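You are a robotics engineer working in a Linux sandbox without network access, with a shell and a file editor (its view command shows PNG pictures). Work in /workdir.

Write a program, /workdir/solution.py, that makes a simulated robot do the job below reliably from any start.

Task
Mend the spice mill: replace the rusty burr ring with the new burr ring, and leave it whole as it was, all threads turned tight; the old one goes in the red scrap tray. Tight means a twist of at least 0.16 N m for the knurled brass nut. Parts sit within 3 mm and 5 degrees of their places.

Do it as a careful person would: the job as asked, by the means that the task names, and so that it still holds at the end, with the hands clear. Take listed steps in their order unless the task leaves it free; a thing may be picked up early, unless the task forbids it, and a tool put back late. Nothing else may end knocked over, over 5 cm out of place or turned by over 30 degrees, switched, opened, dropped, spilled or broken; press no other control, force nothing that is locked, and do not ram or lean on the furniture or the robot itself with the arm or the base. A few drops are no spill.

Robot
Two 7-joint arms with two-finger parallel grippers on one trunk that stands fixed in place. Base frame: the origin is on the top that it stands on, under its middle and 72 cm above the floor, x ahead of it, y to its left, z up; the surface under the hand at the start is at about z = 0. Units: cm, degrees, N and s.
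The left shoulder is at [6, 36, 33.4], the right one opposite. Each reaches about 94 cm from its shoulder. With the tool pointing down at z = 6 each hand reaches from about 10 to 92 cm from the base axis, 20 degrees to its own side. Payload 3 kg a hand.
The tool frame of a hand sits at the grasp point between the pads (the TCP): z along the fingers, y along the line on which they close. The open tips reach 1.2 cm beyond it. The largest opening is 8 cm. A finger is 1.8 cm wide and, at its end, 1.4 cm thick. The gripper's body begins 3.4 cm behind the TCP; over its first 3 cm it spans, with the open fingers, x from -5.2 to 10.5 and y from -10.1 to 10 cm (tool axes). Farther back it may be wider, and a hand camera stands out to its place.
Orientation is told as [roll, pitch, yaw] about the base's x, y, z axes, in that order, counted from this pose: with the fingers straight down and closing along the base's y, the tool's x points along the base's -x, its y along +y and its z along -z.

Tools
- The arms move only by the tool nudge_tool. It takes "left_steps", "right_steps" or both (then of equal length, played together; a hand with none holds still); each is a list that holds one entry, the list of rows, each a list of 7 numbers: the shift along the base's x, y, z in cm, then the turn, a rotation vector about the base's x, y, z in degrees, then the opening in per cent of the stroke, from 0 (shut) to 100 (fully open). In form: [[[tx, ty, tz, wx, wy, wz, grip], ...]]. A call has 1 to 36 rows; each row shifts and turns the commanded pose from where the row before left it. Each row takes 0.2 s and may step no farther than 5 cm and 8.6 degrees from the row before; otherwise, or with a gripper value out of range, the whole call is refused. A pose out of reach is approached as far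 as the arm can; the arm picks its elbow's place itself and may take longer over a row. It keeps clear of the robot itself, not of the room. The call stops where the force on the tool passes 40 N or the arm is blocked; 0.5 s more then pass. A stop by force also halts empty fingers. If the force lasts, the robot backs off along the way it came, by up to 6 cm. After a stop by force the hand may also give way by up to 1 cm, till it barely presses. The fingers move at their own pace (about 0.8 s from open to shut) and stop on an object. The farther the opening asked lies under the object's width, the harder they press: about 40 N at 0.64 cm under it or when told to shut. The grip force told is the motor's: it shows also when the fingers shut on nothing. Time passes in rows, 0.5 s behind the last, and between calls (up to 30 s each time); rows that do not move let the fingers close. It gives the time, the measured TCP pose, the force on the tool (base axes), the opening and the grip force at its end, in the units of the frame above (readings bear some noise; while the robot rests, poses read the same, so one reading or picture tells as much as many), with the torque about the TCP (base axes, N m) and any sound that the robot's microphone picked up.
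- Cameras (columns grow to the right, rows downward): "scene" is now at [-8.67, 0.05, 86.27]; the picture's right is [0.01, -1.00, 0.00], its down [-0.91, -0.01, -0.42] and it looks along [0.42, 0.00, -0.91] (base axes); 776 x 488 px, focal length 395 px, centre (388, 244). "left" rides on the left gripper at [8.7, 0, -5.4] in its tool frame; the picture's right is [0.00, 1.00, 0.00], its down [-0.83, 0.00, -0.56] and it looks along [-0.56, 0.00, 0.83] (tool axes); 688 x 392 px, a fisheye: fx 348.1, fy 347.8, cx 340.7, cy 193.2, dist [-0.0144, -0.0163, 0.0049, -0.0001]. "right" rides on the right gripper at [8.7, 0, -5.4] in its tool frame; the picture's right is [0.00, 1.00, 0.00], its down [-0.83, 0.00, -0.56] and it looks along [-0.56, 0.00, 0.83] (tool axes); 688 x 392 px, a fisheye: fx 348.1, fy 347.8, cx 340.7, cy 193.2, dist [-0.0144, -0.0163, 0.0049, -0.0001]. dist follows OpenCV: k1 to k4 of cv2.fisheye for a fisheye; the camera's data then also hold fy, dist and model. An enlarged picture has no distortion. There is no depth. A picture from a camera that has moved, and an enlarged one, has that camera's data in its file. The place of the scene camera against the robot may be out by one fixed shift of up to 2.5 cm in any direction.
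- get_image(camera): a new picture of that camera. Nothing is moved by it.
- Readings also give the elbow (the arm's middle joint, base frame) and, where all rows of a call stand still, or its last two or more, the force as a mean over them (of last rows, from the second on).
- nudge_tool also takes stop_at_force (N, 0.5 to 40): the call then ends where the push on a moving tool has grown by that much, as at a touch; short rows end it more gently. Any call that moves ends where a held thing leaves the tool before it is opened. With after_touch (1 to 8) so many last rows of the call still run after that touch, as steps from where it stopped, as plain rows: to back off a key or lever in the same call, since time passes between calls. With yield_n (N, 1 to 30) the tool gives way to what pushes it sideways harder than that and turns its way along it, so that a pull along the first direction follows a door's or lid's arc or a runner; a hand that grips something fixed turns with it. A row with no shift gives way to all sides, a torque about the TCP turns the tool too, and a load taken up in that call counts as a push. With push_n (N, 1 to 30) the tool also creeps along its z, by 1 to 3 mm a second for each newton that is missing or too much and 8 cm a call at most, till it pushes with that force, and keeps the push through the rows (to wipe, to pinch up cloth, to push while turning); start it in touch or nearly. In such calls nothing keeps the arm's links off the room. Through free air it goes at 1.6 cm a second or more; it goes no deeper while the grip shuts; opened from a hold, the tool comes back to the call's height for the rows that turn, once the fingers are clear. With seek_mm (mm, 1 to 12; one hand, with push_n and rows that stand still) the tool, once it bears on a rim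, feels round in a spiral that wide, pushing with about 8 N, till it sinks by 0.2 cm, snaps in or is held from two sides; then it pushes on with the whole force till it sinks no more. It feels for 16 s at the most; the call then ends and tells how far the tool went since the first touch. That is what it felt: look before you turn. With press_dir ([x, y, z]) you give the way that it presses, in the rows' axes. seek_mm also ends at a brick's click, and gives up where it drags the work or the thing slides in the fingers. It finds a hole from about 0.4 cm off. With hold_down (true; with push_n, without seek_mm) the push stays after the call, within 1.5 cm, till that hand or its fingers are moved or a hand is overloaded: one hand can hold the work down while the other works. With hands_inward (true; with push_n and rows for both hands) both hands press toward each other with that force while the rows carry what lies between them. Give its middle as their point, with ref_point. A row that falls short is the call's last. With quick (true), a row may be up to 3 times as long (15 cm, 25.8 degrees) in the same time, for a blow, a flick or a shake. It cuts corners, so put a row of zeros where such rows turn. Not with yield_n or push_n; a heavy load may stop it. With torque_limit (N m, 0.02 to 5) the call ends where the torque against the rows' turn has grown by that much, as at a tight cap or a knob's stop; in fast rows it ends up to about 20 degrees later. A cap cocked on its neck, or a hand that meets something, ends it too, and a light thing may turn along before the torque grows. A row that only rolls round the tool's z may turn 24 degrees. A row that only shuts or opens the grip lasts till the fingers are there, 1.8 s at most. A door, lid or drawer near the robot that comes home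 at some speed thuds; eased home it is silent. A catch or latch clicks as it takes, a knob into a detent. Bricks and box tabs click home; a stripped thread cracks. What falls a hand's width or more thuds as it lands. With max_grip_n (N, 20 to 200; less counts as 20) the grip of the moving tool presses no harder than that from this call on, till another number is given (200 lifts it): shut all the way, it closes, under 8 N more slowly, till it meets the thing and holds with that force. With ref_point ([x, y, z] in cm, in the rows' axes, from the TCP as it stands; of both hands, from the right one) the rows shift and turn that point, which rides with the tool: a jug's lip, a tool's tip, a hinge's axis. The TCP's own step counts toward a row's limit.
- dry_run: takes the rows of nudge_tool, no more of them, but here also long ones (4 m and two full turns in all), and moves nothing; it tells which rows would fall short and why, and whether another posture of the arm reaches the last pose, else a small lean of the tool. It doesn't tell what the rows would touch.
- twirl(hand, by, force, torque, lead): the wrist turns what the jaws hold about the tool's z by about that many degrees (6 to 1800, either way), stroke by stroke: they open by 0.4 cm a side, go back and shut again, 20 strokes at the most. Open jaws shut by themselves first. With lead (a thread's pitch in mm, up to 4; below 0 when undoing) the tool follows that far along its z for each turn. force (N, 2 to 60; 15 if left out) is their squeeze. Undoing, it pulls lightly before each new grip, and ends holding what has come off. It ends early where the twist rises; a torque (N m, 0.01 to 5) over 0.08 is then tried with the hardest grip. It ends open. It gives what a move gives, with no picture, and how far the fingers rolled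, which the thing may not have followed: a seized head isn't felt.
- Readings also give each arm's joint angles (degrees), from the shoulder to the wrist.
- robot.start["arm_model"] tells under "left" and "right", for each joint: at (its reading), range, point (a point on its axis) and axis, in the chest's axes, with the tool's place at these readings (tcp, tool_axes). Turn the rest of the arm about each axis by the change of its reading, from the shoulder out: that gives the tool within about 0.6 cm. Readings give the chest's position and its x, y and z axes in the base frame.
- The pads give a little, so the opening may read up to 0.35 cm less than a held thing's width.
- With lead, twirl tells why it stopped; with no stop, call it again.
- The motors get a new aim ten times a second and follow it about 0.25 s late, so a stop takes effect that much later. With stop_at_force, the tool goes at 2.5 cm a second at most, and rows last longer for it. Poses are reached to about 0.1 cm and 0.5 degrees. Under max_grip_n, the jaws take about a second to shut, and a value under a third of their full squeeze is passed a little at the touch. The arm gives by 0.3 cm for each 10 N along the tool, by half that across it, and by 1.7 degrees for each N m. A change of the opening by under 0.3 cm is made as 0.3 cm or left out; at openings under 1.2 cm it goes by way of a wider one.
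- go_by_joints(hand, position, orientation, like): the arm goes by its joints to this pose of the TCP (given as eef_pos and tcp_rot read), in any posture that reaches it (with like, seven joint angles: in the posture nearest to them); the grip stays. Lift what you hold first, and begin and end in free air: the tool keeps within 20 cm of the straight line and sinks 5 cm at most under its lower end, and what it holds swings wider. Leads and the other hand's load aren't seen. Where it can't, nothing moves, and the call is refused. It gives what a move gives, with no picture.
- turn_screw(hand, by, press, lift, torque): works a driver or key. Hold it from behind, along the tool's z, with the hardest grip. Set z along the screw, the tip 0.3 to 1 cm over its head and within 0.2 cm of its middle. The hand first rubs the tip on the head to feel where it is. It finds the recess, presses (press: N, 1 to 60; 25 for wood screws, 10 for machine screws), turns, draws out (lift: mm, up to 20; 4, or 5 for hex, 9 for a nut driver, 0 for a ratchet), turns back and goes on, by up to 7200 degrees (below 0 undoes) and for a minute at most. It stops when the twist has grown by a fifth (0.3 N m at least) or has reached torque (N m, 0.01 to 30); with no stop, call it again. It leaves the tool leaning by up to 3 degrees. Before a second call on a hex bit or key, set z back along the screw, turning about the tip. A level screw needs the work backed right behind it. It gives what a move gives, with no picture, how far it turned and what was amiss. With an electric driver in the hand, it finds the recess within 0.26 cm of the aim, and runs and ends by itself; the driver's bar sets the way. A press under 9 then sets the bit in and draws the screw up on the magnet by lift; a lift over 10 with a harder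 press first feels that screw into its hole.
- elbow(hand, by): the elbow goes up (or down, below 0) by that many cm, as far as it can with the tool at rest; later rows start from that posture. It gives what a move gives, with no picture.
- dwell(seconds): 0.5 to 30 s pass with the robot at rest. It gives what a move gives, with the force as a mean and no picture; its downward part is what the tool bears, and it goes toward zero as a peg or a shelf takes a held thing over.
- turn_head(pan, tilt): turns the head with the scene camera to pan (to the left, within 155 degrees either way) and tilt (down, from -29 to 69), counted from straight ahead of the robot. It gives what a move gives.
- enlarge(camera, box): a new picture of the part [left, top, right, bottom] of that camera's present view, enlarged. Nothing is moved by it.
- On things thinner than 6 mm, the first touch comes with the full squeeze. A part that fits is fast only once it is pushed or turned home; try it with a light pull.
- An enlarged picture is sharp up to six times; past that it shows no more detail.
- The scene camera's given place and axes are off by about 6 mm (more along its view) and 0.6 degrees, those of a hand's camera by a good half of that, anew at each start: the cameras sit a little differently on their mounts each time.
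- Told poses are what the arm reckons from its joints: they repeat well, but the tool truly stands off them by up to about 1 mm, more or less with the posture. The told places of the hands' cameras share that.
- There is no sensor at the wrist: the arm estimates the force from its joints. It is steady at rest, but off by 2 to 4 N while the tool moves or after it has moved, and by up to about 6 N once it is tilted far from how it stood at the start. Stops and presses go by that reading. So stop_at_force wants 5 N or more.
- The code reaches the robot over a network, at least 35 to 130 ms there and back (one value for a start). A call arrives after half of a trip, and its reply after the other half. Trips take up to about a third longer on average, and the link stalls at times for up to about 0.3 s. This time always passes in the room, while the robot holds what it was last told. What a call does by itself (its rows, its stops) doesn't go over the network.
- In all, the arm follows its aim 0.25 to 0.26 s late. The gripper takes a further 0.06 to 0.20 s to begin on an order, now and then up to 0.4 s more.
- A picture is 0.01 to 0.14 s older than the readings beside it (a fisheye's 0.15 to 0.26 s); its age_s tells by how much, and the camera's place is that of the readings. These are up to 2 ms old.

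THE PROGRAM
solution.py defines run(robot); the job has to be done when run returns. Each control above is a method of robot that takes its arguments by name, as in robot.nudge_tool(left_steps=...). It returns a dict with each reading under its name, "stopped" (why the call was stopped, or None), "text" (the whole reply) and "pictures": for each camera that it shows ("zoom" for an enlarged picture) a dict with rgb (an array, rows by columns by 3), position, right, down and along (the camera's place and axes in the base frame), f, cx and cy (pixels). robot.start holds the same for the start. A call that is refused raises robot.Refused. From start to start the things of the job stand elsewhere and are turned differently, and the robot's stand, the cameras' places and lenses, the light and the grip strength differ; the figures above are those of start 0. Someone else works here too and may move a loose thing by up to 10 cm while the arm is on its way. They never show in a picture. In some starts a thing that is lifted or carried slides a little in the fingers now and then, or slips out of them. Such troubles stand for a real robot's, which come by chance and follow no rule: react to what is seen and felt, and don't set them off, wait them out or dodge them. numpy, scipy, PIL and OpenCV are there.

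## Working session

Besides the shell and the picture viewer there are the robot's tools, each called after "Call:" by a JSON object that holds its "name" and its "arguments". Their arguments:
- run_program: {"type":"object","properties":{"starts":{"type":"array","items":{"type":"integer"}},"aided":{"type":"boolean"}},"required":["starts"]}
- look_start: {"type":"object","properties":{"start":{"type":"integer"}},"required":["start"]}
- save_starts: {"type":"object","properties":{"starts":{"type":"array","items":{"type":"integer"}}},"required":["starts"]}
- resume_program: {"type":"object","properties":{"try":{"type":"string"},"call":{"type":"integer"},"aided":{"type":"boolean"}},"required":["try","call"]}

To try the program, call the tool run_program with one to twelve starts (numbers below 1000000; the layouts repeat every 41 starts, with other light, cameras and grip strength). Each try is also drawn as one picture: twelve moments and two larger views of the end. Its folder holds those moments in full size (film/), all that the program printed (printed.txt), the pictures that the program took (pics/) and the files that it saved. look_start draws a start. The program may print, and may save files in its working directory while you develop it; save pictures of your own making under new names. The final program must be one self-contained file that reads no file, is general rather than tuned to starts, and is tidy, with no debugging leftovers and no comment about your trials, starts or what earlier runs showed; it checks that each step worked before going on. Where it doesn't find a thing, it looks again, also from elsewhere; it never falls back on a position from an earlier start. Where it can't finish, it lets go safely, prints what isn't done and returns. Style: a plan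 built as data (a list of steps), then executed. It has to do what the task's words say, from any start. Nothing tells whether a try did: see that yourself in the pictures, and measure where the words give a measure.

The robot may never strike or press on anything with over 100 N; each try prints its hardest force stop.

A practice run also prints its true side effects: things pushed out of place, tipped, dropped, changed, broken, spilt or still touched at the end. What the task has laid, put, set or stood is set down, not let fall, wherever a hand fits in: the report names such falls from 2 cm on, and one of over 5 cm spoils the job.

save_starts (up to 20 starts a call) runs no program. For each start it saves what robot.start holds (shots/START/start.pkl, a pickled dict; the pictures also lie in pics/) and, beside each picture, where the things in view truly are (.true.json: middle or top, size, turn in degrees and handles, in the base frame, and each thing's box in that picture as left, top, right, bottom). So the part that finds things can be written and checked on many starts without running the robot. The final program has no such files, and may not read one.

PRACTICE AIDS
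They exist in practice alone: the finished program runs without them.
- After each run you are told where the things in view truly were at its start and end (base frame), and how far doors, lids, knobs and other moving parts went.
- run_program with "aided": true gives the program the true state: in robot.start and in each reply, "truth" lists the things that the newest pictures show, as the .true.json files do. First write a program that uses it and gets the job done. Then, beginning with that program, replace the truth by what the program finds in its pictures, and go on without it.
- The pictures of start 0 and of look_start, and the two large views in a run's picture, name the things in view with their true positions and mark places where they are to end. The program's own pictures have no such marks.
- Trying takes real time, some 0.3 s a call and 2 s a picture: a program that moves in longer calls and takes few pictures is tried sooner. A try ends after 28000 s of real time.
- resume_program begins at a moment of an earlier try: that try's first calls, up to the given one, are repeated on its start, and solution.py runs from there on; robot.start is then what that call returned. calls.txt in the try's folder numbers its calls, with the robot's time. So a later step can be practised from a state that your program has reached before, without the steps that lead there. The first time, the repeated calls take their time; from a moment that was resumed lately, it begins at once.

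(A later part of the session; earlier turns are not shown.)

```bash
cd /workdir; sed -n 1,380p src/p5.py
```

```text
# ------------------------------------------------------------------ the parts

@dataclass(eq=False)
class Grip(Pose):
    """A pose of the TCP in a part's frame, and the part's width between the jaws."""
    width: float = 0.0


def grips(width, height, tilts, yaws, aside=0.0):
    """Grips at that height on a part that stands upright, or as low as the table lets the hand."""
    return [Grip(np.array([aside, 0, max(height, least_height(tool_axes(0, tilt)))]), tool_axes(yaw, tilt), width)
            for tilt in tilts for yaw in yaws]


def rest(shape, tipped_by):
    """The pose of a shape that is tipped by this rotation vector and lies on the table, over the origin."""
    axes = turn(tipped_by)
    return Pose(np.r_[-(axes @ shape.ball()[0])[:2], -(shape.cloud() @ axes[2]).min()], axes)


@dataclass(eq=False)
class Part:
    name: str
    shape: Shape
    level: float            # the height of its foot in the mill
    entry: float            # how far above that level its close fit begins
    grips: list             # those that suit the work on the mill
    handles: list           # more grips, good for carrying only
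    waist: Grip             # where it is taken when it has tipped over
    tips: tuple = ([0, 90, 0], [0, 180, 0])     # the ways in which it may tip over
    period: int = 0         # the turn after which it looks the same; 0 if it is round
    thread: float = 0.0     # how far above its level it sinks no more without being turned
    pose: Pose = None       # where it stands; in the mill's frame while it is on the mill
    on_mill: bool = False
    fitted: bool = False    # it is home in the mill, and tight if it has a thread
    astray: bool = False
    trail: list = field(default_factory=list)   # where it went missing, then the false leads

    @property
    def tipped(self):
        return self.pose.lean > 25

    def seats(self):
        """The poses, in the mill's frame, in which it belongs there."""
        return [Pose(UP * self.level, spin(yaw)) for yaw in range(0, 360, self.period or 360)]

    def go_astray(self, pose):
        self.astray = True
        self.trail.append(pose)

    def righting_grips(self):
        """Grips on the tipped part, and for each the degrees by which the wrist cannot set it upright."""
        axis, waist, choices = self.pose.axes[:, 2], self.pose.apply(self.waist.place), []
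        for yaw in heading(axis) + np.arange(0, 360, 30 if axis[2] < -0.95 else 180):
            for tilt in np.linspace(*TILTS, 5):
                axes = tool_axes(yaw, tilt)
                place = waist - axes[:, 2] * max(0.4, 0.7 * self.waist.width - 3)
                tool = self.pose.inverse() @ Pose(place, axes).raised(max(0, least_height(axes) - place[2]))
                choices.append(Grip(tool.place, tool.axes, self.waist.width))
        tilts = np.array([righting_tilt(grip.inverse()) for grip in choices])
        return choices, np.abs(tilts - np.clip(tilts, *TILTS))


def make_parts():
    around, fine, slants = np.arange(0, 360, 30), np.arange(7.5, 360, 15), [-28, -14, 0, 22, 45, 55]
    across = np.arange(-24, 25, 12)
    # The shaft stands too tall for a hand that comes from above, so a ring is taken at a slant,
    # with one of its lugs in the camera's sight.
    ring = dict(shape=RING, level=9.0, entry=1.0, period=180,
                grips=grips(4.12, 2.5, [45], lattice([90, 270], np.arange(-37.5, 38, 15)).sum(1)),
                handles=grips(4.12, 2.4, slants, fine), waist=Grip(UP * 1.2, width=4.12))
    parts = [Part("new ring", **ring), Part("rusty ring", **ring),
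             Part("hopper", HOPPER, 9.0, 1.0, grips(5.73, 5.3, [0], around),
                  grips(5.73, 5.0, [-30, 0, 30, 55], around), Grip(UP * 2.65, width=5.73)),
             Part("crank", CRANK, 14.8, 1.4, grips(2.52, 1.4, [0], across),
                  grips(2.52, 1.5, slants, [*across, *across + 180]) + grips(2.2, 2.9, slants, around, 7.55),
                  Grip(np.array([7.55, 0, 2.5]), width=2.2), tips=([82, 0, 0], [-82, 0, 0]), period=360),
             Part("nut", NUT, 16.2, 1.2, grips(2.62, 1.4, [0], around),
                  grips(2.62, 1.4, slants, fine), Grip(UP * 0.95, width=2.62), thread=0.55)]
    for part in parts[1:]:
        part.pose, part.on_mill, part.fitted = part.seats()[0], True, True
    return {part.name: part for part in parts}


# -------------------------------------------------------------------- the job

FAINT = 0.28        # the share of its edges at which a thing counts as seen just where it is known to be,
SURE = 0.42         # near where it is expected,
CERTAIN = 0.5       # and anywhere else
AWKWARD = 3.5       # the cost of a posture above which a part is better handed on
PITCH_MM = 1.0      # of the nut's thread
THREAD_TURNS = 5    # the nut takes more than these to come down on the crank
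TIGHT = 0.26        # N m; well above the 0.16 asked for, well below what strips the thread
ATTEMPTS = 8


class Job:
    """What is known about the things on the table, and the steps of the work."""

    def __init__(self, robot):
        self.link = Link(robot)
        self.scene = Camera(self.link, "scene")
        self.hands = [Hand(self.link, name) for name in ("left", "right")]
        self.body = [*MAST, *(hand.arm.base for hand in self.hands)]
        self.parts = make_parts()
        self.mill = self.tray = self.leaflet = None
        self.bare, self.walls = np.zeros(MAP.shape[:2], bool), []
        self.worker = None      # the hand that has measured the mill where it now stands
        self.barred = []        # (hand, posture) pairs that could not be reached
        self.outlook = 0        # how often the cameras have been given other places

    # ---- what stands where

    def mill_shape(self):
        shape = MILL
        for part in self.parts.values():
            if part.on_mill and part.shape is not RING:
                shape = shape.topped(part.shape, part.pose.place[2])
        return shape

    def where(self, part):
        return self.mill @ part.pose if part.on_mill else part.pose

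    def holder(self, part):
        return next((hand for hand in self.hands if hand.load is part), None)

    def other(self, hand):
        return next(other for other in self.hands if other is not hand)

    def in_tray(self, pose):
        return bool(self.tray) and (np.abs(self.tray.local(pose.place)[:2]) < TRAY_HALF - 1.5).all()

    def standing(self, pose):
        """The pose of a part that stands there, on the table or in the tray."""
        return Pose.upright(*pose.place[:2], TRAY_FLOOR * self.in_tray(pose), pose.yaw)

    def things(self, *left_out):
        """The (shape, pose) pairs of all that stands on the table, but for those named."""
        things = {name: (part.shape, part.pose) for name, part in self.parts.items()
                  if not (part.on_mill or part.astray or self.holder(part))}
        things.update(mill=(self.mill_shape(), self.mill), tray=(TRAY, self.tray), leaflet=(LEAFLET, self.leaflet))
        return [thing for name, thing in things.items() if thing[1] and name not in left_out]

    def fixtures(self, hand):
        return [*MAST, *self.walls, *self.other(hand).arm.obstacle(self.other(hand).home)]

    # ---- ways

    def landings(self, hand, goals, site):
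        """The costs and postures of coming down on the goals; the hand may come close to the thing named as site."""
        costs, postures = hand.arm.landings(goals, self.fixtures(hand) + self.things(site),
                                            [TABLE, *self.things()], hand.bulk())
        for barred_hand, posture in self.barred:
            costs[np.abs(postures - posture).max(1) < 12] += 20 * (barred_hand is hand)
        return costs, postures

    def grip_costs(self, hand, poses, choices, site):
        """For each pose of a part (rows) and each grip (columns): the cost of having the hand there."""
        goals = [pose @ grip for pose in poses for grip in choices]
        return self.landings(hand, goals, site)[0].reshape(len(poses), -1)

    def pick_costs(self, hand, part, choices):
        return self.grip_costs(hand, [self.where(part)], choices, "mill" if part.on_mill else part.name)[0]

    def seat_costs(self, hand, part):
        return self.grip_costs(hand, [self.mill @ seat for seat in part.seats()], part.grips, "mill").min(0)

    def tray_places(self):
        return [self.tray @ Pose(UP * TRAY_FLOOR, spin(yaw)) for yaw in range(0, 360, 15)]

    def tray_costs(self, hand, choices):
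        return self.grip_costs(hand, self.tray_places(), choices, "tray").min(0)

    def travel(self, hand, posture, goal=None):
        hand.rise()
        *stops, last = hand.arm.route(hand.joints, posture, [TABLE, *self.fixtures(hand), *self.things()], hand.bulk())
        for stop in stops:
            hand.swing(stop)
        hand.swing(last, goal)

    def go_home(self, hand):
        if not hand.at_home:
            self.travel(hand, hand.home)

    def approach(self, hand, goals, site, onward=0):
        """Takes the hand above the handiest of the goals and returns that one's index; `onward` adds to their costs."""
        self.go_home(self.other(hand))
        for _ in range(3):
            costs, postures = self.landings(hand, goals, site)
            costs = costs + onward + np.abs(postures - hand.joints).max(1) / 200
            best = int(np.argmin(costs))
            if np.isinf(costs[best]):
                break
            try:
                self.travel(hand, postures[best], goals[best].raised(LIFT))
            except OutOfReach as trouble:
                print(f"Trying another posture: {trouble}")
                self.barred.append((hand, postures[best]))
            else:
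                hand.hover = hand.pose.place[2]
                return best
        raise OutOfReach(f"the {hand.name} hand cannot get at the {site}")

    # ---- looking

    def cameras_aloft(self):
        """All cameras, with the hands' ones high above the table."""
        for hand in self.hands:
            self.go_home(hand)
        return [*self.hands, self.scene]

    def look_elsewhere(self, missing):
        """Gives all cameras another outlook for the next try."""
        self.outlook += 1
        away = (-1) ** (self.outlook + 1)
        self.link.call("turn_head", pan=8 * away * self.outlook, tilt=62)
        self.scene.picture()
        for hand in self.hands:
            hand.home = hand.home + away * np.array([-25, 8, 0, 0, 0, -8, 0])
        raise Setback(f"the {missing} is not in sight")

    def outlooks(self, place):
        """Sets of pictures, each with the place that it is aimed at, that show ever more round a place."""
        yield [(hand.picture(), place) for hand in self.hands if not hand.at_home]
        for aims in ([place], place + circle(22, count=6)):
            yield [(camera.close_up(aim + UP * 4, 18), aim) for camera in self.cameras_aloft() for aim in aims]

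    def hunt(self, name, last, look, enough=CERTAIN):
        """Looks round the last pose of a thing till `look`, given a picture and its aim, is sure enough."""
        for outlook in self.outlooks(last.place * [1, 1, 0]):
            quality, pose = best_of(look(view, aim) for view, aim in outlook)
            if quality > enough:
                return pose
        return self.look_elsewhere(name)

    def confirm(self, shape, leads, yaw_span):
        """The pose of a shape, from close-ups of the places in which the cameras seem to show it."""
        for camera, (score, place) in leads:
            if score > 0.2:
                quality, pose = locate(camera.close_up(place + shape.ball()[0], 12), shape, Pose(place), 3.5, yaw_span)
                if quality > SURE:
                    return self.standing(pose)
        return None

    def identify(self, view, part, place, radius, taken=()):
        """How well the picture shows a part near a place, upright or tipped over, and its pose."""
        others = [*self.things(part.name, "tray"), *self.body]
        floor, taken = self.standing(Pose(place)).place, [*others, *taken]
        shape = part.shape if part.shape.limbs else part.shape.round()
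        return best_of([locate(view, part.shape, Pose(floor), radius, part.period / 2, others, taken),
                        *(locate_tipped(view, shape, rest(shape, tip), floor, radius, others, taken) for tip in part.tips)])

    def resting(self, part, seen):
        """The pose of a part that was seen so, brought down on the table or the tray."""
        if seen.lean < 25:
            return self.standing(seen)
        return seen.raised(self.standing(seen).place[2] - seen.apply(part.shape.cloud())[:, 2].min())

    def recover(self, part):
        """Finds a part that has dropped or been moved: on the table, or caught on the mill's shaft."""
        last, false_leads = part.trail[0], [(part.shape, pose) for pose in part.trail[1:]]
        perch = Pose.upright(*self.mill.place[:2], part.level + part.entry / 2, last.yaw)

        def look(view, aim):
            found = [self.identify(view, part, aim, 15, false_leads)]
            if apart(last, self.mill) < 4 and last.place[2] > part.level - 1:
                found.append(locate(view, part.shape, perch, 0.8, part.period / 2, [(MILL, self.mill)], rise=1.0))
            return best_of(found)

        pose = self.hunt(part.name, last, look)
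        part.astray, part.on_mill = False, pose.place[2] > part.level - 1
        part.pose = self.mill.inverse() @ pose if part.on_mill else self.resting(part, pose)

    def sight(self, hand, part):
        """Measures a part that rests under the hand, off the mill."""
        believed, (middle, radius) = part.pose, part.shape.ball()
        view = hand.close_up(believed.apply(middle), radius + 2.5)
        if part.trail or believed.lean > 1:
            quality, seen = self.identify(view, part, believed.apply(middle), 2 + radius)
        else:
            quality, seen = locate(view, part.shape, believed, 3, part.period / 2, self.things(part.name, "tray"))
        if quality < SURE:
            part.go_astray(believed)
            raise Setback(f"the {part.name} is not where it was")
        part.pose, part.trail = self.resting(part, seen), []
        if not part.tipped:
            part.pose.axes = spin(believed.yaw + (wrap(seen.yaw - believed.yaw, part.period) if part.period else 0))

    def sight_mill(self, hand, yaw_span=0):
        """The pose of the mill under the hand; if it is gone from there, it is looked for and the step begun anew."""
        shape = self.mill_shape()
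        quality, seen = locate(hand.close_up(self.mill.apply(UP * 8), 10), shape, self.mill, 3, yaw_span)
        if quality < (FAINT if quality and apart(seen, self.mill) < 0.35 else SURE):
            self.worker = None
            self.mill = self.standing(self.hunt(
                "mill", self.mill, lambda view, aim: locate(view, shape, Pose(aim, self.mill.axes), 13), SURE))
            raise Setback("the mill is not where it was")
        return self.standing(seen)

    def check_mill(self, hand):
        """Makes sure that the mill still stands as it was measured; its crank tells best how it is turned."""
        seen = self.sight_mill(hand, 180 * self.parts["crank"].fitted * (not hand.load))
        if apart(seen, self.mill) > 0.35 or twist(seen, self.mill) > 6:
            self.mill, self.worker = seen, None
            raise Setback("the mill has been moved")

    def check_hold(self, hand):
        """Measures how the load sits in the fingers."""
        part = hand.load
        view, yaw = hand.close_up(hand.pose.place, hand.width / 2 + 1.3), 8 * bool(part.period)
        hand.check_load()
        level, _ = fit([view], part.shape, hand.held, (0.3, 0.3, 0.15, 0, 0, yaw), reach=0.35)
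        leaning, _ = fit([view], part.shape, level, (0.2, 0.2, 0.15, 5, 5, yaw), reach=0.2)
        seen = leaning if (level.inverse() @ leaning).lean > 2.5 else level
        clear = match(view, part.shape, seen) > FAINT
        if clear:
            hand.hold = hand.pose.inverse() @ seen
        if hand.grip:
            slide = hand.hold @ hand.grip
            if not clear or np.linalg.norm(slide.place) > 0.6 or slide.lean > 12:
                hand.grip = None
                raise Setback(f"the {part.name} has slid in the fingers")

    def gauge(self, hand):
        """Fits the mill and the hand camera's mount to pictures from all round."""
        shape = self.mill_shape()
        self.approach(hand, [self.mill @ Pose(UP * 15, tool_axes(yaw)) for yaw in range(0, 360, 15)], "mill")
        self.mill = self.sight_mill(hand, 180 if self.parts["crank"].fitted else 60)
        place, posture, room = hand.pose.place, hand.joints, self.fixtures(hand) + self.things("mill")

        def rolled(roll):
            joints = np.r_[posture[:6], roll]
            return joints, Pose(place, tool_axes(hand.arm.tool(joints).yaw))

        def limit(way):
            roll, middle = posture[6], (hand.arm.low[6] + hand.arm.high[6]) / 2
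            while (abs(roll + way - middle) < max(125, abs(roll - middle))
                   and clearance(room, rolled(roll + way)[1].apply(hand.bulk())) > 2.5):
                roll += way
            return roll

        views = []
        for roll in np.linspace(*sorted(map(limit, (-10, 10)), key=lambda roll: abs(roll - posture[6])), 4):
            hand.swing(*rolled(roll))
            views.append(hand.close_up(self.mill.apply(UP * 11), 8))
        sightings = [locate(view, shape, self.mill, 1.2)[1] or self.mill for view in views]
        self.mill = self.standing(Pose(np.mean([pose.place for pose in sightings], 0), self.mill.axes))
        for reach in (0.4, 0.1):
            self.mill, mount = fit(views, shape, self.mill, (1, 1, 0, 0, 0, 3), (), (0.2,) * 3 + (0.4,) * 3, reach)
        if min(match(view, shape, self.mill) for view in views) < SURE:
            raise Setback("the mill does not look as it should")
        hand.mount = mount

    # ---- handling

    def pick(self, hand, part, choices, onward=0):
        """Takes a part by the handiest of these grips and lifts it."""
        hand.jaws(choices[0].width + PLAY)
        for _ in range(3):
            believed = self.where(part)
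            grip = choices[self.approach(hand, [believed @ grip for grip in choices],
                                         "mill" if part.on_mill else part.name, onward)]
            if part.on_mill:
                self.check_mill(hand)
            else:
                self.sight(hand, part)
            pose = self.where(part)
            if abs(pose.lean - believed.lean) > 25:
                raise Setback(f"the {part.name} lies otherwise than it seemed")
            if apart(pose @ grip, believed @ grip) < 1 and twist(pose, believed) < 6:
                break
        else:
            raise Setback(f"the {part.name} does not keep its place")
        posture = hand.joints
        try:
            self.close_on(hand, part, grip)
        except Setback:
            self.barred.append((hand, posture))
            raise
```

```bash
cd /workdir; sed -n 381,720p src/p5.py
```

```text
        if part.thread and part.on_mill:
            self.unscrew(hand)
        part.on_mill, part.fitted, part.trail = False, False, []
        hand.load, hand.grip, hand.hold, hand.width = part, grip, grip.inverse(), grip.width
        hand.rise()
        self.check_hold(hand)

    def close_on(self, hand, part, grip):
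        """Comes down on a part, has a last look at it and shuts the jaws."""
        pose, others = self.where(part), [(MILL, self.mill)]
        if hand.feel((pose @ grip).raised(0.8)):
            raise Setback(f"something is in the way to the {part.name}")
        view = hand.close_up(pose.apply(grip.place), grip.width / 2 + 1.3)
        seen, _ = fit([view], part.shape, pose, (0.3, 0.3, 0.1, 0, 0, 3 * bool(part.period)), others, reach=0.3)
        if match(view, part.shape, seen, others) < FAINT:
            self.doubt(part)
            raise Setback(f"the {part.name} is not between the fingers")
        if not part.fitted:
            pose = seen.raised(pose.place[2] - seen.place[2])
        elif part.shape is RING:
            # The ring's lugs lie in the slots that the next ring has to find.
            self.mill = Pose(self.mill.place, spin(self.mill.yaw + seen.yaw - pose.yaw))
        hand.feel(pose @ grip, 0.25)
        hand.jaws(0)
        if not -0.3 < hand.gap - grip.width < 0.9:
            self.doubt(part)
            raise Setback(f"the jaws have not closed on the {part.name}")

    def doubt(self, part):
        """Has a part looked for, or the mill measured, anew."""
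        if part.fitted:
            self.worker = None
        else:
            part.go_astray(self.where(part))
            part.on_mill = False

    def unscrew(self, hand):
        for _ in range(10):
            if "come off" in hand.do("twirl", hand=hand.name, by=-1080, force=20, lead=-PITCH_MM):
                return hand.jaws(0)
        raise Setback("the nut does not come off")

    def set_down(self, hand, target):
        """Lowers the load on to the target, lets go, rises and sees that it stands there."""
        part, goal, leeway = hand.load, target @ hand.hold.inverse(), 0.7 if hand.grip else 1.5
        if hand.feel(goal.raised(leeway + 0.3)):
            raise Setback(f"something is in the way of the {part.name}")
        hand.feel(goal.raised(-min(leeway / 2, goal.place[2] - self.standing(target).place[2] - least_height(goal.axes))), 0.2)
        if hand.held.place[2] - target.place[2] > leeway:
            raise Setback(f"the {part.name} does not come to rest where it should")
        hand.release()
        part.pose = target
        hand.rise()
        self.sight(hand, part)

    def spots(self, hands):
        """Bare places on the table that suit these hands, the most promising first."""
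        roomy = share(self.bare, annulus(1, 7)) > 0.95
        places = MAP[::6, ::6][roomy[::6, ::6]]
        costs = np.linalg.norm(places - self.mill.place, axis=1) / 20 + np.maximum(12 - places[:, 0], 0) / 3
        for hand in hands:
            reach = np.linalg.norm(places - hand.arm.base[1].place, axis=1)
            costs += (np.maximum(np.abs(reach - 52) - 12, 0) / 6) ** 2
        for shape, pose in [*self.things(), *self.walls]:
            costs += crowding(shape.distance(pose.local(places + UP)), 20 if shape is RING else 15, 6)
        costs += crowding(clearance(self.body, places[:, None] + UP), 24, 8)
        while np.isfinite(costs).any():
            place = places[np.argmin(costs)]
            costs[np.linalg.norm(places - place, axis=1) < 7] = np.inf
            yield place

    def park(self, hand, taker=None, choices=(), onward=0):
        """Sets the load down on the table, where the taker can have it by one of these grips."""
        part, best = hand.load, (np.inf, None, None)
        for tried, place in zip(range(40), self.spots({hand, taker or hand})):
            spots, further = [Pose(place, spin(yaw)) for yaw in range(0, 360, 30)], 0
            costs = self.grip_costs(hand, spots, [hand.stance() @ hand.hold.inverse()], "table")[:, 0]
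            if taker and costs.min() < best[0]:
                further = (self.grip_costs(taker, spots, choices, "table") + onward - np.min(onward)).min(1)
            best = min(best, ((costs + further).min(), spots, further), key=lambda option: option[0])
            if best[0] < 0.8 + 0.25 * tried:
                break
        _, spots, further = best
        if not spots:
            raise OutOfReach(f"there is no place for the {part.name}")
        self.bare = self.bare & (np.linalg.norm(MAP - spots[0].place, axis=-1) > 1.5)
        spot = spots[self.approach(hand, [spot @ hand.stance() @ hand.hold.inverse() for spot in spots], "table", further)]
        self.check_hold(hand)
        self.set_down(hand, spot @ hand.stance())

    def handiest(self, part, choices, onward=0):
        """The least cost of taking a part by one of these grips, and the hand that has it."""
        return min((((self.pick_costs(hand, part, choices) + onward).min(), hand) for hand in self.hands),
                   key=lambda option: option[0])

    def bring(self, hand, part, choices, onward):
        """Gets a part into this hand by one of these grips; if it has tipped or stands badly, by way of the table."""
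        if np.isinf(onward).all():
            raise OutOfReach(f"the {hand.name} hand cannot take the {part.name} where it belongs")
        well_placed = part.on_mill
        for _ in range(8):
            holder = self.holder(part)
            if holder is hand and any(grip is hand.grip for grip in choices):
                return
            if holder:
                self.park(holder, hand, choices, onward)
                well_placed = True
            elif part.tipped:
                righting, shortfall = part.righting_grips()
                self.pick(self.handiest(part, righting, shortfall / 5)[1], part, righting, shortfall / 5)
            else:
                direct = 0 if well_placed else (self.pick_costs(hand, part, choices) + onward - onward.min()).min()
                cost, helper = self.handiest(part, part.handles) if direct > AWKWARD else (direct, hand)
                if direct > cost + AWKWARD / 2:
                    self.pick(helper, part, part.handles)
                else:
                    self.pick(hand, part, choices, onward)
        raise Setback(f"the {part.name} will not stand upright")

    def insert(self, hand, seat):
        """Lowers the load into its seat, feeling for the fit."""
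        part = hand.load
        if hand.feel((seat @ hand.hold.inverse()).raised(part.entry + 1.2)):
            raise Setback(f"the {part.name} does not pass the shaft")
        self.check_hold(hand)
        home = seat.place[2] + part.thread
        for yaw in (0, 2.5, -2.5, 5, -5) if part.period else (0, 0):
            goal = seat @ Pose.upright(0, 0, 0, yaw) @ hand.hold.inverse()
            hand.feel(goal.raised(part.entry + 0.3))
            hand.feel(goal.raised(-0.4), 0.2)
            if hand.held.place[2] - home < 0.2:
                return
            if "sank" in hand.rows(np.zeros(6), 3, push_n=8, seek_mm=3, press_dir=-UP) and hand.held.place[2] - home < 0.35:
                return
        raise Setback(f"the {part.name} does not go home")

    def tighten(self, hand):
        """Turns the nut, which sits on the start of its thread, down till it is tight."""
        hand.feel(Pose(np.r_[self.mill.place[:2], hand.pose.place[2]], tool_axes(hand.pose.yaw)))
        turns = 0
        while turns < 2 * THREAD_TURNS:
            stopped = hand.do("twirl", hand=hand.name, by=1080, force=20, lead=PITCH_MM, torque=TIGHT)
            turns += max(abs(self.link.readings["fingers rolled"]) / 360, 0.3)
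            if "torque asked for" in stopped:
                if turns < THREAD_TURNS:
                    raise Setback("the nut binds before it is down")
                return
        raise Setback("the nut does not draw tight")

    # ---- the steps

    def raise_hands(self):
        """Takes the hands up, and finds where their cameras sit."""
        for hand in self.hands:
            hand.jaws(STROKE)
            hand.swing(hand.home)
            hand.mount = mount_from_fingers(hand.picture())

    def survey(self):
        sights = [(camera, Overhead(camera.picture())) for camera in self.cameras_aloft()]
        overheads, ring = [overhead for _, overhead in sights], self.parts["new ring"]
        self.bare = self.bare | bare_table(overheads)
        if not self.bare.any():
            self.look_elsewhere("table")
        sides = table_sides(self.bare)
        self.walls = [(WALL, Pose(way * (reach + 8 * (abs(way @ sides[0][0]) < 0.5)),
                                  spin(heading(way)))) for way, reach in sides[1:]]
        inside = np.all([MAP @ way < reach + 1 for way, reach in sides], 0)
        self.leaflet = self.leaflet or spot_leaflet(overheads, self.bare, inside)
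        score, tray = best_of(map(spot_tray, overheads))
        self.tray = self.tray or (tray if score > 0.3 else None)
        self.mill = self.mill or self.confirm(
            self.mill_shape(), [(camera, peak(spot_mill(overhead, self.bare))) for camera, overhead in sights], 180)
        ring.pose = ring.pose or self.confirm(
            RING, [(camera, peak(spot_ring(overhead, inside))) for camera, overhead in sights], 90)
        found = {"mill": self.mill, ring.name: ring.pose, "tray": self.tray, "leaflet": self.leaflet or self.outlook > 1}
        for name in found:
            if not found[name]:
                self.look_elsewhere(name)
        for hand in self.hands:
            # An idle arm that faces the mill leaves the most room round it.
            hand.home[0] = hand.arm.bearing(self.mill.place)

    def mill_hand(self):
        """The hand that works on the mill; it is chosen, and the mill measured, if that is still to do."""
        def efforts():
            return {hand: sum(min(self.seat_costs(hand, part).min(), 50) for part in list(self.parts.values())[1:])
                    for hand in self.hands}

        costs = None if self.worker else efforts()
        while not self.worker:
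            hand = min(costs, key=costs.get)
            self.gauge(hand)
            costs = efforts()
            if costs[hand] < min(costs.values()) + AWKWARD:
                self.worker = hand
        return self.worker

    def take_off(self, name):
        part = self.parts[name]
        if part.on_mill:
            self.pick(self.mill_hand(), part, part.grips)
        if self.holder(part):
            self.park(self.holder(part))

    def over_tray(self, hand):
        """Takes the load above the tray and returns its place there."""
        places = self.tray_places()
        return places[self.approach(hand, [place @ hand.hold.inverse() for place in places], "tray")]

    def scrap(self, name):
        part = self.parts[name]
        if part.on_mill:
            self.pick(self.mill_hand(), part, part.grips)
        hand = self.holder(part)
        if not hand and self.in_tray(part.pose):
            return
        if not hand or self.tray_costs(hand, [hand.hold.inverse()])[0] > AWKWARD:
            costs = {hand: self.tray_costs(hand, part.handles) for hand in self.hands}
            hand = min(costs, key=lambda hand: costs[hand].min())
            self.bring(hand, part, part.handles, costs[hand])
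        self.over_tray(hand)
        self.tray = self.hunt("tray", self.tray, lambda view, _: spot_tray(Overhead(view)), 0.22)
        place = self.over_tray(hand)
        self.check_hold(hand)
        self.set_down(hand, place)
        if not self.in_tray(part.pose):
            raise Setback(f"the {name} is not in the tray")

    def put_on(self, name):
        part, hand = self.parts[name], self.mill_hand()
        if not part.fitted:
            self.bring(hand, part, part.grips, self.seat_costs(hand, part))
            seats = part.seats()
            seat = seats[self.approach(hand, [self.mill @ seat @ hand.hold.inverse() for seat in seats], "mill")]
            self.check_hold(hand)
            self.check_mill(hand)
            self.insert(hand, self.mill @ seat)
            hand.release()
            part.pose, part.on_mill = seat.raised(part.thread), True
            if part.thread:
                self.tighten(hand)
                hand.jaws(hand.width + PLAY)
            part.pose, part.fitted = seat, True
            hand.rise()
            self.check_seat(hand, part)

    def check_seat(self, hand, part):
        """Makes sure that a part which the hand has left sits in the mill."""
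        pose, (middle, radius) = self.where(part), part.shape.ball()
        view = hand.close_up(pose.apply(middle), radius + 1.5)
        quality, seen = locate(view, part.shape, pose, 0.5, others=[(MILL, self.mill)], rise=0.5)
        if quality < SURE or abs(seen.place[2] - pose.place[2]) > 0.6:
            part.on_mill = part.fitted = False
            part.go_astray(pose)
            raise Setback(f"the {part.name} does not sit in the mill")

    def withdraw(self):
        self.cameras_aloft()

    # ---- trouble

    def settle(self):
        """Clears up after a setback: empty hands open, all hands rise, and lost parts are looked for."""
        for hand in self.hands:
            if not hand.load and hand.opening == 0 and hand.gap > 0.5:
                hand.jaws(hand.gap + PLAY)
            hand.rise()
        for part in self.parts.values():
            if part.astray:
                self.recover(part)

    def let_go(self):
        """Sets down whatever the hands hold."""
        for hand in self.hands:
            if hand.load:
                self.park(hand)


PLAN = [
    ("raise the hands", Job.raise_hands),
    ("find the mill, the new ring and the tray", Job.survey),
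    ("measure the mill", Job.mill_hand),
    ("unscrew the nut", Job.take_off, "nut"),
    ("take off the crank", Job.take_off, "crank"),
    ("take off the hopper", Job.take_off, "hopper"),
    ("put the rusty ring in the scrap tray", Job.scrap, "rusty ring"),
    ("put the new ring in the mill", Job.put_on, "new ring"),
    ("put the hopper back", Job.put_on, "hopper"),
    ("put the crank back", Job.put_on, "crank"),
    ("screw the nut on tight", Job.put_on, "nut"),
    ("take the hands away", Job.withdraw),
]
RETREAT = [
    ("set down what is held", Job.let_go),
    ("take the hands away", Job.withdraw),
]


def attempt(job, title, action, *arguments):
    """Runs a step until it has worked, and tells whether it has."""
    for _ in range(ATTEMPTS):
        try:
            job.settle()
            action(job, *arguments)
            return True
        except Setback as setback:
            print(f"{title}: {setback}")
    return False


def give_up(job, steps):
    """Stops looking for lost parts, retreats and tells what is left undone."""
    for part in job.parts.values():
        if part.astray:
            part.astray, part.pose = False, None
    for step in RETREAT:
        attempt(job, *step)
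    print("Not done:", "; ".join(title for title, *_ in steps))


def run(robot):
    job = Job(robot)
    for done, step in enumerate(PLAN):
        if not attempt(job, *step):
            give_up(job, PLAN[done:])
            return
    print("The mill is mended.")
```

```bash
cd /workdir; cat lg.sh; cat build.sh; wc -l runs/025_start153/log.txt; W=200 ./lg.sh 025_start153 1 2000 | grep -v 'enlarge\|get_image\|fit (\|match\|dwell' | cut -c1-200 | head -150
```

```text
#!/bin/sh
# lg.sh RUN [from-step] [to-step]  : compact log
awk -v a="${2:-0}" -v b="${3:-99}" '/^== /{s=$2} s>=a && s<=b' runs/$1/log.txt | sed -E 's/\| ?[a-z ]*joints allow a turn[^|]*//g; s/(left|right) joints allow.*//; s/ +/ /g; s/\[ /[/g' | cut -c1-${W:-210}
#!/bin/sh
# build.sh final | build.sh dev [extra python]
cd /workdir
if [ "$1" = final ]; then cat src/p*.py > solution.py; else cat src/p*.py harness.py > solution.py; echo "$2" >> solution.py; fi
python -c "import ast;ast.parse(open('solution.py').read())"; wc -l solution.py
231 runs/025_start153/log.txt
== 7 put the new ring in the mill calls 161
 truth green spi [21.8, -23.8, 8.6] 2.0; new burr [40.8, -12.9, 1.1] 98.0; brass hop [37.1, -25.9, 2.7] -30.0; steel cra [34.2, -6.1, 1.9] 30.0; knurled b [19.0, -4.8, 1.0] -128.0; rusty bur [61.5, -4
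#### flip nut
> pick left nut 
 #162 t467 nudge l [26.01, 22.59, 72.18] [-0.1, 22.2, -33.9] F [0.7, 0.4, 0.9] gap 4.51 
 #163 t469 go_by r [56.24, -45.51, 45.47] [-3.6, 20.2, 16.9] F [0.4, -0.6, -0.4] gap 6.02 q [4 2 -10 96 -11 99 -24] d7 
 #164 t471 go_by r [29.7, -40.09, 72.22] [0.1, 21.9, -9.7] F [2.2, -1.1, 1.5] gap 6.02 q [-7 -20 -2 75 0 147 1] d3 
 #165 t474 go_by l [28.41, -6.58, 43.88] [-27.4, -17.9, -108.9] F [0.9, -0.4, 0.8] gap 4.51 q [47 -7 3 111 28 92 -67] d5 
 #166 t476 go_by l [19.07, -4.82, 11.64] [0.2, -28.1, -149.9] F [0.5, 0.8, 1.1] gap 4.51 q [67 6 1 148 56 34 -132] d5 
 locate (19.04 -4.81 0.00|120.0^0.0) r3 -> (18.95 -4.86 -0.04|120.0^0.0) q 0.82
 #169 t482 nudge l {'stop_at_force': 7.0} [18.87, -4.81, 2.33] [0.1, -28.1, -150.3] F [2.5, 1.5, 1.0] gap 4.51 
 #172 t484 nudge l {'stop_at_force': 7.0} [18.99, -4.75, 1.65] [0.1, -28.1, -149.9] F [1.1, 1.2, 0.3] gap 4.51 
 #173 t486 nudge l [18.99, -4.75, 1.65] [0.1, -28.1, -149.9] F [1.5, 1.6, 0.4] gap 2.55 
 #174 t487 nudge l [19.03, -4.74, 11.67] [0.1, -28.1, -149.9] F [1.9, 0.4, -0.6] gap 2.55 
> check_hold left
 hold: tcp in part (0.01 0.06 1.58|90.0^28.0) tilt -28.0
> park left
 #177 t493 go_by l [22.03, 0.99, 11.65] [-0.3, 45.1, -60.3] F [-0.6, 0.3, -0.8] gap 2.55 q [66 21 -2 126 4 78 1] d1 
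> check_hold left
 hold: tcp in part (0.02 0.07 1.58|90.0^28.0) tilt -28.0
> set_down left (21.25 2.33 1.24|-150.0^73.0)
 #180 t499 nudge l {'stop_at_force': 7.0} [22.01, 1.03, 2.69] [0.1, 45.1, -59.7] F [0.7, -0.1, -0.7] gap 2.55 
 #181 t501 nudge l {'stop_at_force': 7.0} [21.99, 1.03, 1.66] [0.2, 45.2, -59.7] F [0.2, -0.2, 0.3] gap 2.55 
 #182 t502 nudge l [21.99, 1.04, 1.66] [0.2, 45.2, -59.7] F [0.3, 0.1, 0.4] gap 4.55 
 #183 t504 nudge l [21.96, 1.0, 11.6] [0.2, 45.1, -59.7] F [1.0, 0.1, 0.1] gap 4.55 
 locate (21.66 1.63 0.00|-0.0^0.0) r3.4983324063771697 -> (22.00 0.87 0.02|-0.0^0.0) q 0.37
 locate_tipped lean 90 r3.4983324063771697 -> (21.34 2.10 1.34|-60.1^90.0) q 0.85
 locate_tipped lean 180 r3.4983324063771697 -> (22.04 0.92 1.72|-0.0^0.0) q 0.42
 truth green spi [21.8, -23.8, 8.6] 2.0; new burr [40.8, -12.9, 1.1] 98.0; brass hop [37.1, -25.9, 2.7] -30.0; steel cra [34.2, -6.1, 1.9] 30.0; knurled b [21.9, 1.2, 1.3] 29.0^90; rusty bur [61.5, -4
#### flip new ring
> pick left new ring 
 #186 t509 cpu2.8 nudge l [21.97, 1.0, 11.61] [0.2, 45.2, -59.7] F [1.1, -0.2, 0.1] gap 6.05 
 #187 t512 go_by l [40.56, -13.35, 11.68] [0.1, -28.1, 18.0] F [-1.2, 0.6, 0.9] gap 6.05 q [82 29 -24 119 -31 33 106] d1 
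 locate (40.61 -13.34 0.00|-81.8^0.0) r3 -> (40.80 -12.93 0.04|-82.0^0.0) q 0.85
 #190 t518 nudge l {'stop_at_force': 7.0} [40.83, -12.98, 2.33] [0.1, -28.1, 18.0] F [-0.6, 0.2, 0.5] gap 6.05 
 #193 t520 nudge l {'stop_at_force': 7.0} [40.89, -12.93, 1.65] [-0.3, -27.7, 18.1] F [-1.6, 0.3, 0.7] gap 6.05 
 #194 t521 nudge l [40.9, -12.92, 1.64] [-0.3, -27.7, 18.2] F [-1.4, 0.3, 0.4] gap 4.13 
 #195 t523 nudge l [40.82, -12.89, 11.64] [-0.2, -27.7, 18.2] F [-1.3, 0.8, -0.5] gap 4.13 
> check_hold left
 hold: tcp in part (0.04 -0.03 1.64|99.7^28.0) tilt -28.0
> park left
 #198 t527 go_by l [30.06, -10.64, 9.25] [1.0, 13.5, 38.3] F [0.1, 0.8, -1.1] gap 4.13 q [72 21 -10 131 34 31 71] d3 
 #199 t529 go_by l [21.95, -10.98, 12.86] [-0.2, 44.9, 60.0] F [0.7, 1.1, -0.7] gap 4.13 q [57 11 9 142 94 33 39] d2 
> check_hold left
 hold: tcp in part (0.04 -0.07 1.64|99.8^28.0) tilt -28.0
> set_down left (21.20 -12.33 2.33|-60.8^73.0)
 #202 t534 nudge l {'stop_at_force': 7.0} [22.03, -10.97, 3.8] [0.5, 44.9, 60.0] F [1.2, 0.3, -1.5] gap 4.13 
 #203 t536 nudge l {'stop_at_force': 7.0} [22.01, -10.96, 2.68] [-0.1, 45.2, 59.9] F [1.3, 0.5, -0.1] gap 4.13 stopped in row 7 (left hand): the force on the tool changed by as much as was asked; the 
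 #204 t537 nudge l [22.01, -10.95, 2.67] [-0.1, 45.2, 59.9] F [1.1, 0.5, -0.8] gap 6.02 
 #205 t539 nudge l [22.01, -10.95, 12.85] [-0.1, 45.1, 59.9] F [0.0, 0.5, 0.3] gap 6.02 
 locate (21.74 -11.40 0.00|-0.0^0.0) r4.672662530137316 -> (21.65 -10.25 0.01|82.5^0.0) q 0.14
 locate_tipped lean 90 r4.672662530137316 -> (20.65 -11.33 2.03|60.2^90.0) q 0.71
 locate_tipped lean 180 r4.672662530137316 -> (22.02 -10.54 2.24|-0.0^0.0) q 0.16
 truth green spi [21.8, -23.8, 8.6] 2.0; new burr [21.2, -10.3, 2.0] 151.0^90; brass hop [37.1, -25.9, 2.7] -30.0; steel cra [34.2, -6.1, 1.9] 30.0; knurled b [21.9, 1.2, 1.3] 29.0^90; rusty bur [61.5
#### flip hopper
> pick left hopper 
 #208 t548 cpu6.4 nudge l [22.02, -10.97, 12.84] [-0.1, 45.2, 59.9] F [-0.1, 0.5, 0.4] gap 7.63 
 #209 t552 go_by l [37.09, -25.87, 27.9] [0.3, -28.2, -150.3] F [-0.2, 0.4, -0.4] gap 7.63 q [50 29 8 87 27 67 -104] d3 
 #210 t554 go_by l [37.09, -25.87, 13.88] [0.2, -28.2, -150.3] F [0.9, 0.6, -0.3] gap 7.63 q [53 40 6 91 31 55 -112] d0 
 locate (37.10 -25.92 0.00|-30.0^0.0) r3 -> (37.08 -25.95 0.00|-30.0^0.0) q 0.90
 #213 t559 nudge l {'stop_at_force': 7.0} [37.12, -25.92, 4.82] [-0.1, -27.7, -150.1] F [2.2, -0.6, -0.7] gap 7.63 
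 #216 t562 nudge l {'stop_at_force': 7.0} [37.05, -25.9, 3.83] [-0.6, -28.0, -149.4] F [1.1, 0.3, 0.8] gap 7.63 
 #217 t564 nudge l [37.1, -25.9, 3.86] [-0.6, -28.0, -149.3] F [1.1, 1.0, 0.0] gap 5.77 
 #218 t566 nudge l [37.04, -25.89, 13.79] [-0.5, -28.0, -149.8] F [0.8, -0.2, -1.4] gap 5.77 
> check_hold left
 hold: tcp in part (0.01 0.05 3.87|-120.0^28.0) tilt -28.0
> park left
 #221 t572 go_by l [33.94, -26.01, 13.96] [-0.2, 44.9, -0.1] F [1.3, 0.2, -2.5] gap 5.77 q [60 54 -7 67 40 90 43] d1 
> check_hold left
 hold: tcp in part (0.01 0.06 3.87|-120.0^28.0) tilt -28.0
> set_down left (30.32 -25.98 2.74|153.1^73.0)
 #224 t577 nudge l {'stop_at_force': 7.0} [34.01, -26.0, 4.91] [0.1, 45.2, 0.1] F [1.3, 0.5, -0.2] gap 5.77 
 #225 t580 nudge l {'stop_at_force': 7.0} [33.99, -26.03, 3.92] [0.0, 45.6, -0.1] F [1.0, 0.1, 1.0] gap 5.77 stopped in row 7 (left hand): the force on the tool changed by as much as was asked; the co
 #226 t581 nudge l [33.98, -26.03, 3.92] [0.3, 44.9, 0.1] F [0.9, 1.3, -0.4] gap 7.59 
 #227 t583 nudge l [33.98, -25.99, 13.91] [0.3, 44.9, 0.1] F [0.8, -0.7, 0.2] gap 7.59 
 locate (32.85 -25.98 0.00|-0.0^0.0) r5.906328199217265 -> (33.32 -25.79 0.02|-0.0^0.0) q 0.19
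 locate_tipped lean 90 r5.906328199217265 -> (30.45 -26.03 2.93|-0.9^90.0) q 0.79
 locate_tipped lean 180 r5.906328199217265 -> None q 0.00
 truth green spi [21.8, -23.8, 8.6] 2.0; new burr [21.2, -10.3, 2.0] 151.0^90; brass hop [33.2, -26.1, 2.9] 89.0^90; steel cra [34.2, -6.1, 1.9] 30.0; knurled b [21.9, 1.2, 1.3] 29.0^90; rusty bur [61
#### flip crank
> pick left crank 
 #230 t590 cpu5.0 nudge l [34.0, -26.0, 13.91] [0.3, 44.9, 0.1] F [0.9, -1.1, 0.2] gap 4.09 
setback the left hand cannot get at the crank
setback the left hand cannot get at the crank
 #231 t592 go_by l [39.45, -6.81, 49.71] [-9.3, 30.7, -29.7] F [1.7, 0.1, 1.0] gap 4.09 q [48 17 -5 70 20 119 22] d3 
 #232 t594 go_by l [25.98, 22.63, 72.21] [-0.2, 21.8, -33.8] F [0.3, -0.4, -0.1] gap 4.09 q [35 -20 -1 75 0 147 1] d1 
 truth green spi [21.8, -23.8, 8.6] 2.0; new burr [21.2, -10.3, 2.0] 151.0^90; brass hop [33.2, -26.1, 2.9] 89.0^90; steel cra [34.2, -6.1, 1.9] 30.0; knurled b [21.9, 1.2, 1.3] 29.0^90; rusty bur [61
#### flip nut
> pick right nut 
 #257 t609 nudge r [29.72, -40.12, 72.21] [0.1, 22.1, -9.6] F [1.7, -0.9, 1.6] gap 4.51 
 #258 t612 go_by r [44.44, -18.56, 41.08] [45.0, 11.1, 137.6] F [0.6, -1.6, 1.7] gap 4.51 q [-14 3 49 105 -20 116 -98] d3 
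 #259 t615 go_by r [21.77, 1.44, 25.72] [0.1, -27.8, -60.0] F [0.2, -0.2, -0.6] gap 4.51 q [-24 30 105 134 -42 86 -195] d3 
 #260 t617 go_by r [21.71, 1.42, 11.69] [0.0, -28.3, -60.1] F [-1.4, 0.9, 0.5] gap 4.51 q [1 36 74 137 -56 73 -185] d0 
 locate (21.76 1.36 0.00|-0.0^0.0) r3.4983324063771697 -> (22.25 0.80 0.17|-0.0^0.0) q 0.52
 locate_tipped lean 90 r3.4983324063771697 -> (22.48 0.37 1.44|120.0^90.0) q 0.76
 locate_tipped lean 180 r3.4983324063771697 -> (22.25 0.76 1.96|-0.0^0.0) q 0.53
 #263 t623 cpu3.1 go_by r [23.01, -4.49, 15.64] [26.0, -12.9, -156.3] F [0.6, -2.3, -1.7] gap 4.51 q [30 1 36 145 -13 62 -131] d1 
 #264 t625 go_by r [22.08, 1.03, 35.73] [0.2, -27.9, 119.8] F [0.7, -0.5, 2.1] gap 4.51 q [60 -34 -2 152 30 52 -78] d0 
 #265 t627 go_by r [22.09, 1.04, 11.74] [-0.2, -28.2, 120.1] F [2.2, -0.2, 3.8] gap 4.51 q [67 2 0 156 78 23 -127] d3 
 locate (22.06 1.11 0.00|-0.0^0.0) r3.4983324063771697 -> (21.62 1.97 0.04|-0.0^0.0) q 0.45
 locate_tipped lean 90 r3.4983324063771697 -> (21.43 2.20 1.50|-60.5^90.0) q 0.77
 locate_tipped lean 180 r3.4983324063771697 -> (21.60 1.92 1.92|-0.0^0.0) q 0.42
 #268 t633 cpu3.0 go_by r [22.07, 1.02, 35.79] [-0.2, -28.0, 120.0] F [0.2, 0.3, 0.7] gap 4.51 q [58 -34 0 152 32 52 -79] d0 
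 #269 t635 go_by r [22.86, -4.58, 15.58] [26.0, -13.8, -156.5] F [-0.9, -1.4, 1.5] gap 4.51 q [34 1 32 145 -12 62 -132] d5 
 #270 t637 go_by r [21.86, 1.57, 11.75] [-0.1, -28.0, -60.4] F [1.6, -1.0, -0.5] gap 4.51 q [0 36 74 137 -56 73 -185] d0 
 locate (21.85 1.47 0.00|-0.0^0.0) r3.4983324063771697 -> (22.24 0.82 0.19|-0.0^0.0) q 0.56
 locate_tipped lean 90 r3.4983324063771697 -> (22.48 0.37 1.42|120.0^90.0) q 0.76
 locate_tipped lean 180 r3.4983324063771697 -> (22.26 0.75 1.93|-0.0^0.0) q 0.53
setback the nut does not keep its place
setback the nut does not keep its place
#### flip new ring
> pick left new ring 
 #273 t642 cpu3.1 nudge l [25.98, 22.64, 72.2] [-0.2, 21.9, -33.9] F [1.0, 0.7, 0.1] gap 5.98 
 #274 t644 go_by r [21.76, 1.53, 25.71] [0.0, -28.2, -60.6] F [0.3, -0.5, 0.7] gap 4.51 q [-25 28 105 134 -41 85 -196] d1 
 #275 t647 go_by r [44.52, -18.83, 41.19] [45.1, 11.1, 137.0] F [1.5, -0.9, -1.9] gap 4.51 q [-17 4 52 105 -20 116 -98] d1 
 #276 t650 go_by r [29.66, -40.14, 72.24] [0.1, 21.8, -10.0] F [1.5, 0.3, -0.6] gap 4.51 q [-10 -20 0 75 0 147 0] d0 
 #277 t653 go_by l [37.61, 2.12, 42.31] [-40.2, 15.6, -158.8] F [0.6, 0.8, 0.8] gap 5.98 q [24 7 35 98 -24 115 -95] d1 
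 #278 t656 go_by l [21.16, -10.49, 18.42] [0.2, -28.2, 60.0] F [-0.2, -0.2, 1.2] gap 5.98 q [14 34 70 120 -47 82 -191] d1 
 REFUSED go_by_joints was refused: it found no way there; nothing moved [21.2 -10.5 12.5] [19. 41. 64. 120. -53. 79. -186.]
 #279 t657 nudge l [21.13, -10.41, 12.5] [0.1, -27.8, 60.2] F [-1.2, -0.3, 1.1] gap 5.98 
 locate (21.21 -10.36 0.00|-0.0^0.0) r4.672662530137316 -> (22.10 -8.56 -0.13|61.5^0.0) q 0.22
 locate_tipped lean 90 r4.672662530137316 -> (20.57 -11.23 2.03|58.5^90.0) q 0.58
 locate_tipped lean 180 r4.672662530137316 -> (20.47 -11.49 2.26|-0.0^0.0) q 0.25
 #282 t670 cpu7.0 nudge l {'stop_at_force': 7.0} [21.16, -10.4, 3.14] [-0.3, -27.8, 58.9] F [-0.8, 0.2, 0.1] gap 5.98 
 #285 t672 nudge l {'stop_at_force': 7.0} [21.18, -10.27, 2.46] [0.2, -28.3, 59.1] F [0.6, 0.3, 0.6] gap 5.98 
 #286 t674 nudge l [21.21, -10.27, 2.46] [0.1, -28.3, 59.2] F [0.6, 0.1, 0.8] gap 4.03 
 #287 t676 nudge l [21.2, -10.25, 12.33] [0.2, -28.3, 59.2] F [-0.5, -0.3, -0.9] gap 4.03 
> check_hold left
 hold: tcp in part (-0.42 0.01 0.93|-0.0^62.0) tilt -61.9
> park left
 #290 t681 go_by l [20.54, -1.51, 19.21] [-43.5, 9.9, -163.7] F [0.5, -0.1, -0.9] gap 4.03 q [42 16 31 122 -14 89 -78] d2 
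 #291 t684 go_by l [13.04, -1.93, 36.0] [-0.2, 45.1, -30.1] F [1.2, 0.9, -1.9] gap 4.03 q [59 -7 6 124 25 102 31] d8 
 #292 t686 go_by l [13.04, -2.01, 11.96] [-0.4, 44.9, -30.1] F [1.6, 0.4, -1.6] gap 4.03 q [66 16 2 134 27 70 19] d2 
> check_hold left
 hold: tcp in part (-0.43 -0.05 0.91|1.5^62.0) tilt -61.8
> set_down left (12.41 -1.66 2.76|-27.7^17.2)
 #295 t691 nudge l {'stop_at_force': 7.0} [12.99, -2.01, 3.02] [0.3, 45.0, -29.6] F [0.9, 0.2, -1.8] gap 4.03 
 #296 t693 nudge l {'stop_at_force': 7.0} [13.02, -2.08, 1.76] [0.3, 45.1, -30.2] F [1.9, 1.1, 2.2] gap 4.03 
 #297 t694 nudge l [12.93, -1.99, 1.67] [0.3, 45.1, -30.2] F [1.5, 0.7, -0.1] gap 6.05 
 #298 t696 nudge l [13.02, -1.99, 11.91] [0.3, 45.0, -30.1] F [0.4, 0.9, -0.2] gap 6.05 
 locate (12.72 -1.78 0.00|-0.0^0.0) r4.672662530137316 -> (12.61 -1.80 -0.18|-75.6^0.0) q 0.41
 locate_tipped lean 90 r4.672662530137316 -> (12.77 -0.63 1.99|-99.2^90.0) q 0.28
 locate_tipped lean 180 r4.672662530137316 -> (12.56 -1.77 2.00|-0.0^0.0) q 0.79
 truth green spi [21.8, -23.8, 8.6] 2.0; new burr [12.7, -1.8, 1.1] 105.0^180; brass hop [33.2, -26.1, 2.9] 89.0^90; steel cra [34.2, -6.1, 1.9] 30.0; knurled b [21.9, 1.2, 1.3] 29.0^90; rusty bur [61
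#### flip hopper
> pick left hopper 
 #301 t705 cpu6.5 nudge l [13.02, -2.0, 11.89] [0.3, 45.1, -30.2] F [0.7, 0.9, -0.3] gap 7.63 
setback the left hand cannot get at the hopper
setback the left hand cannot get at the hopper
 #302 t707 go_by l [29.39, -0.86, 43.31] [-9.0, 32.6, -44.2] F [0.1, 0.5, 0.0] gap 7.63 q [52 -2 -1 105 13 108 10] d3 
```

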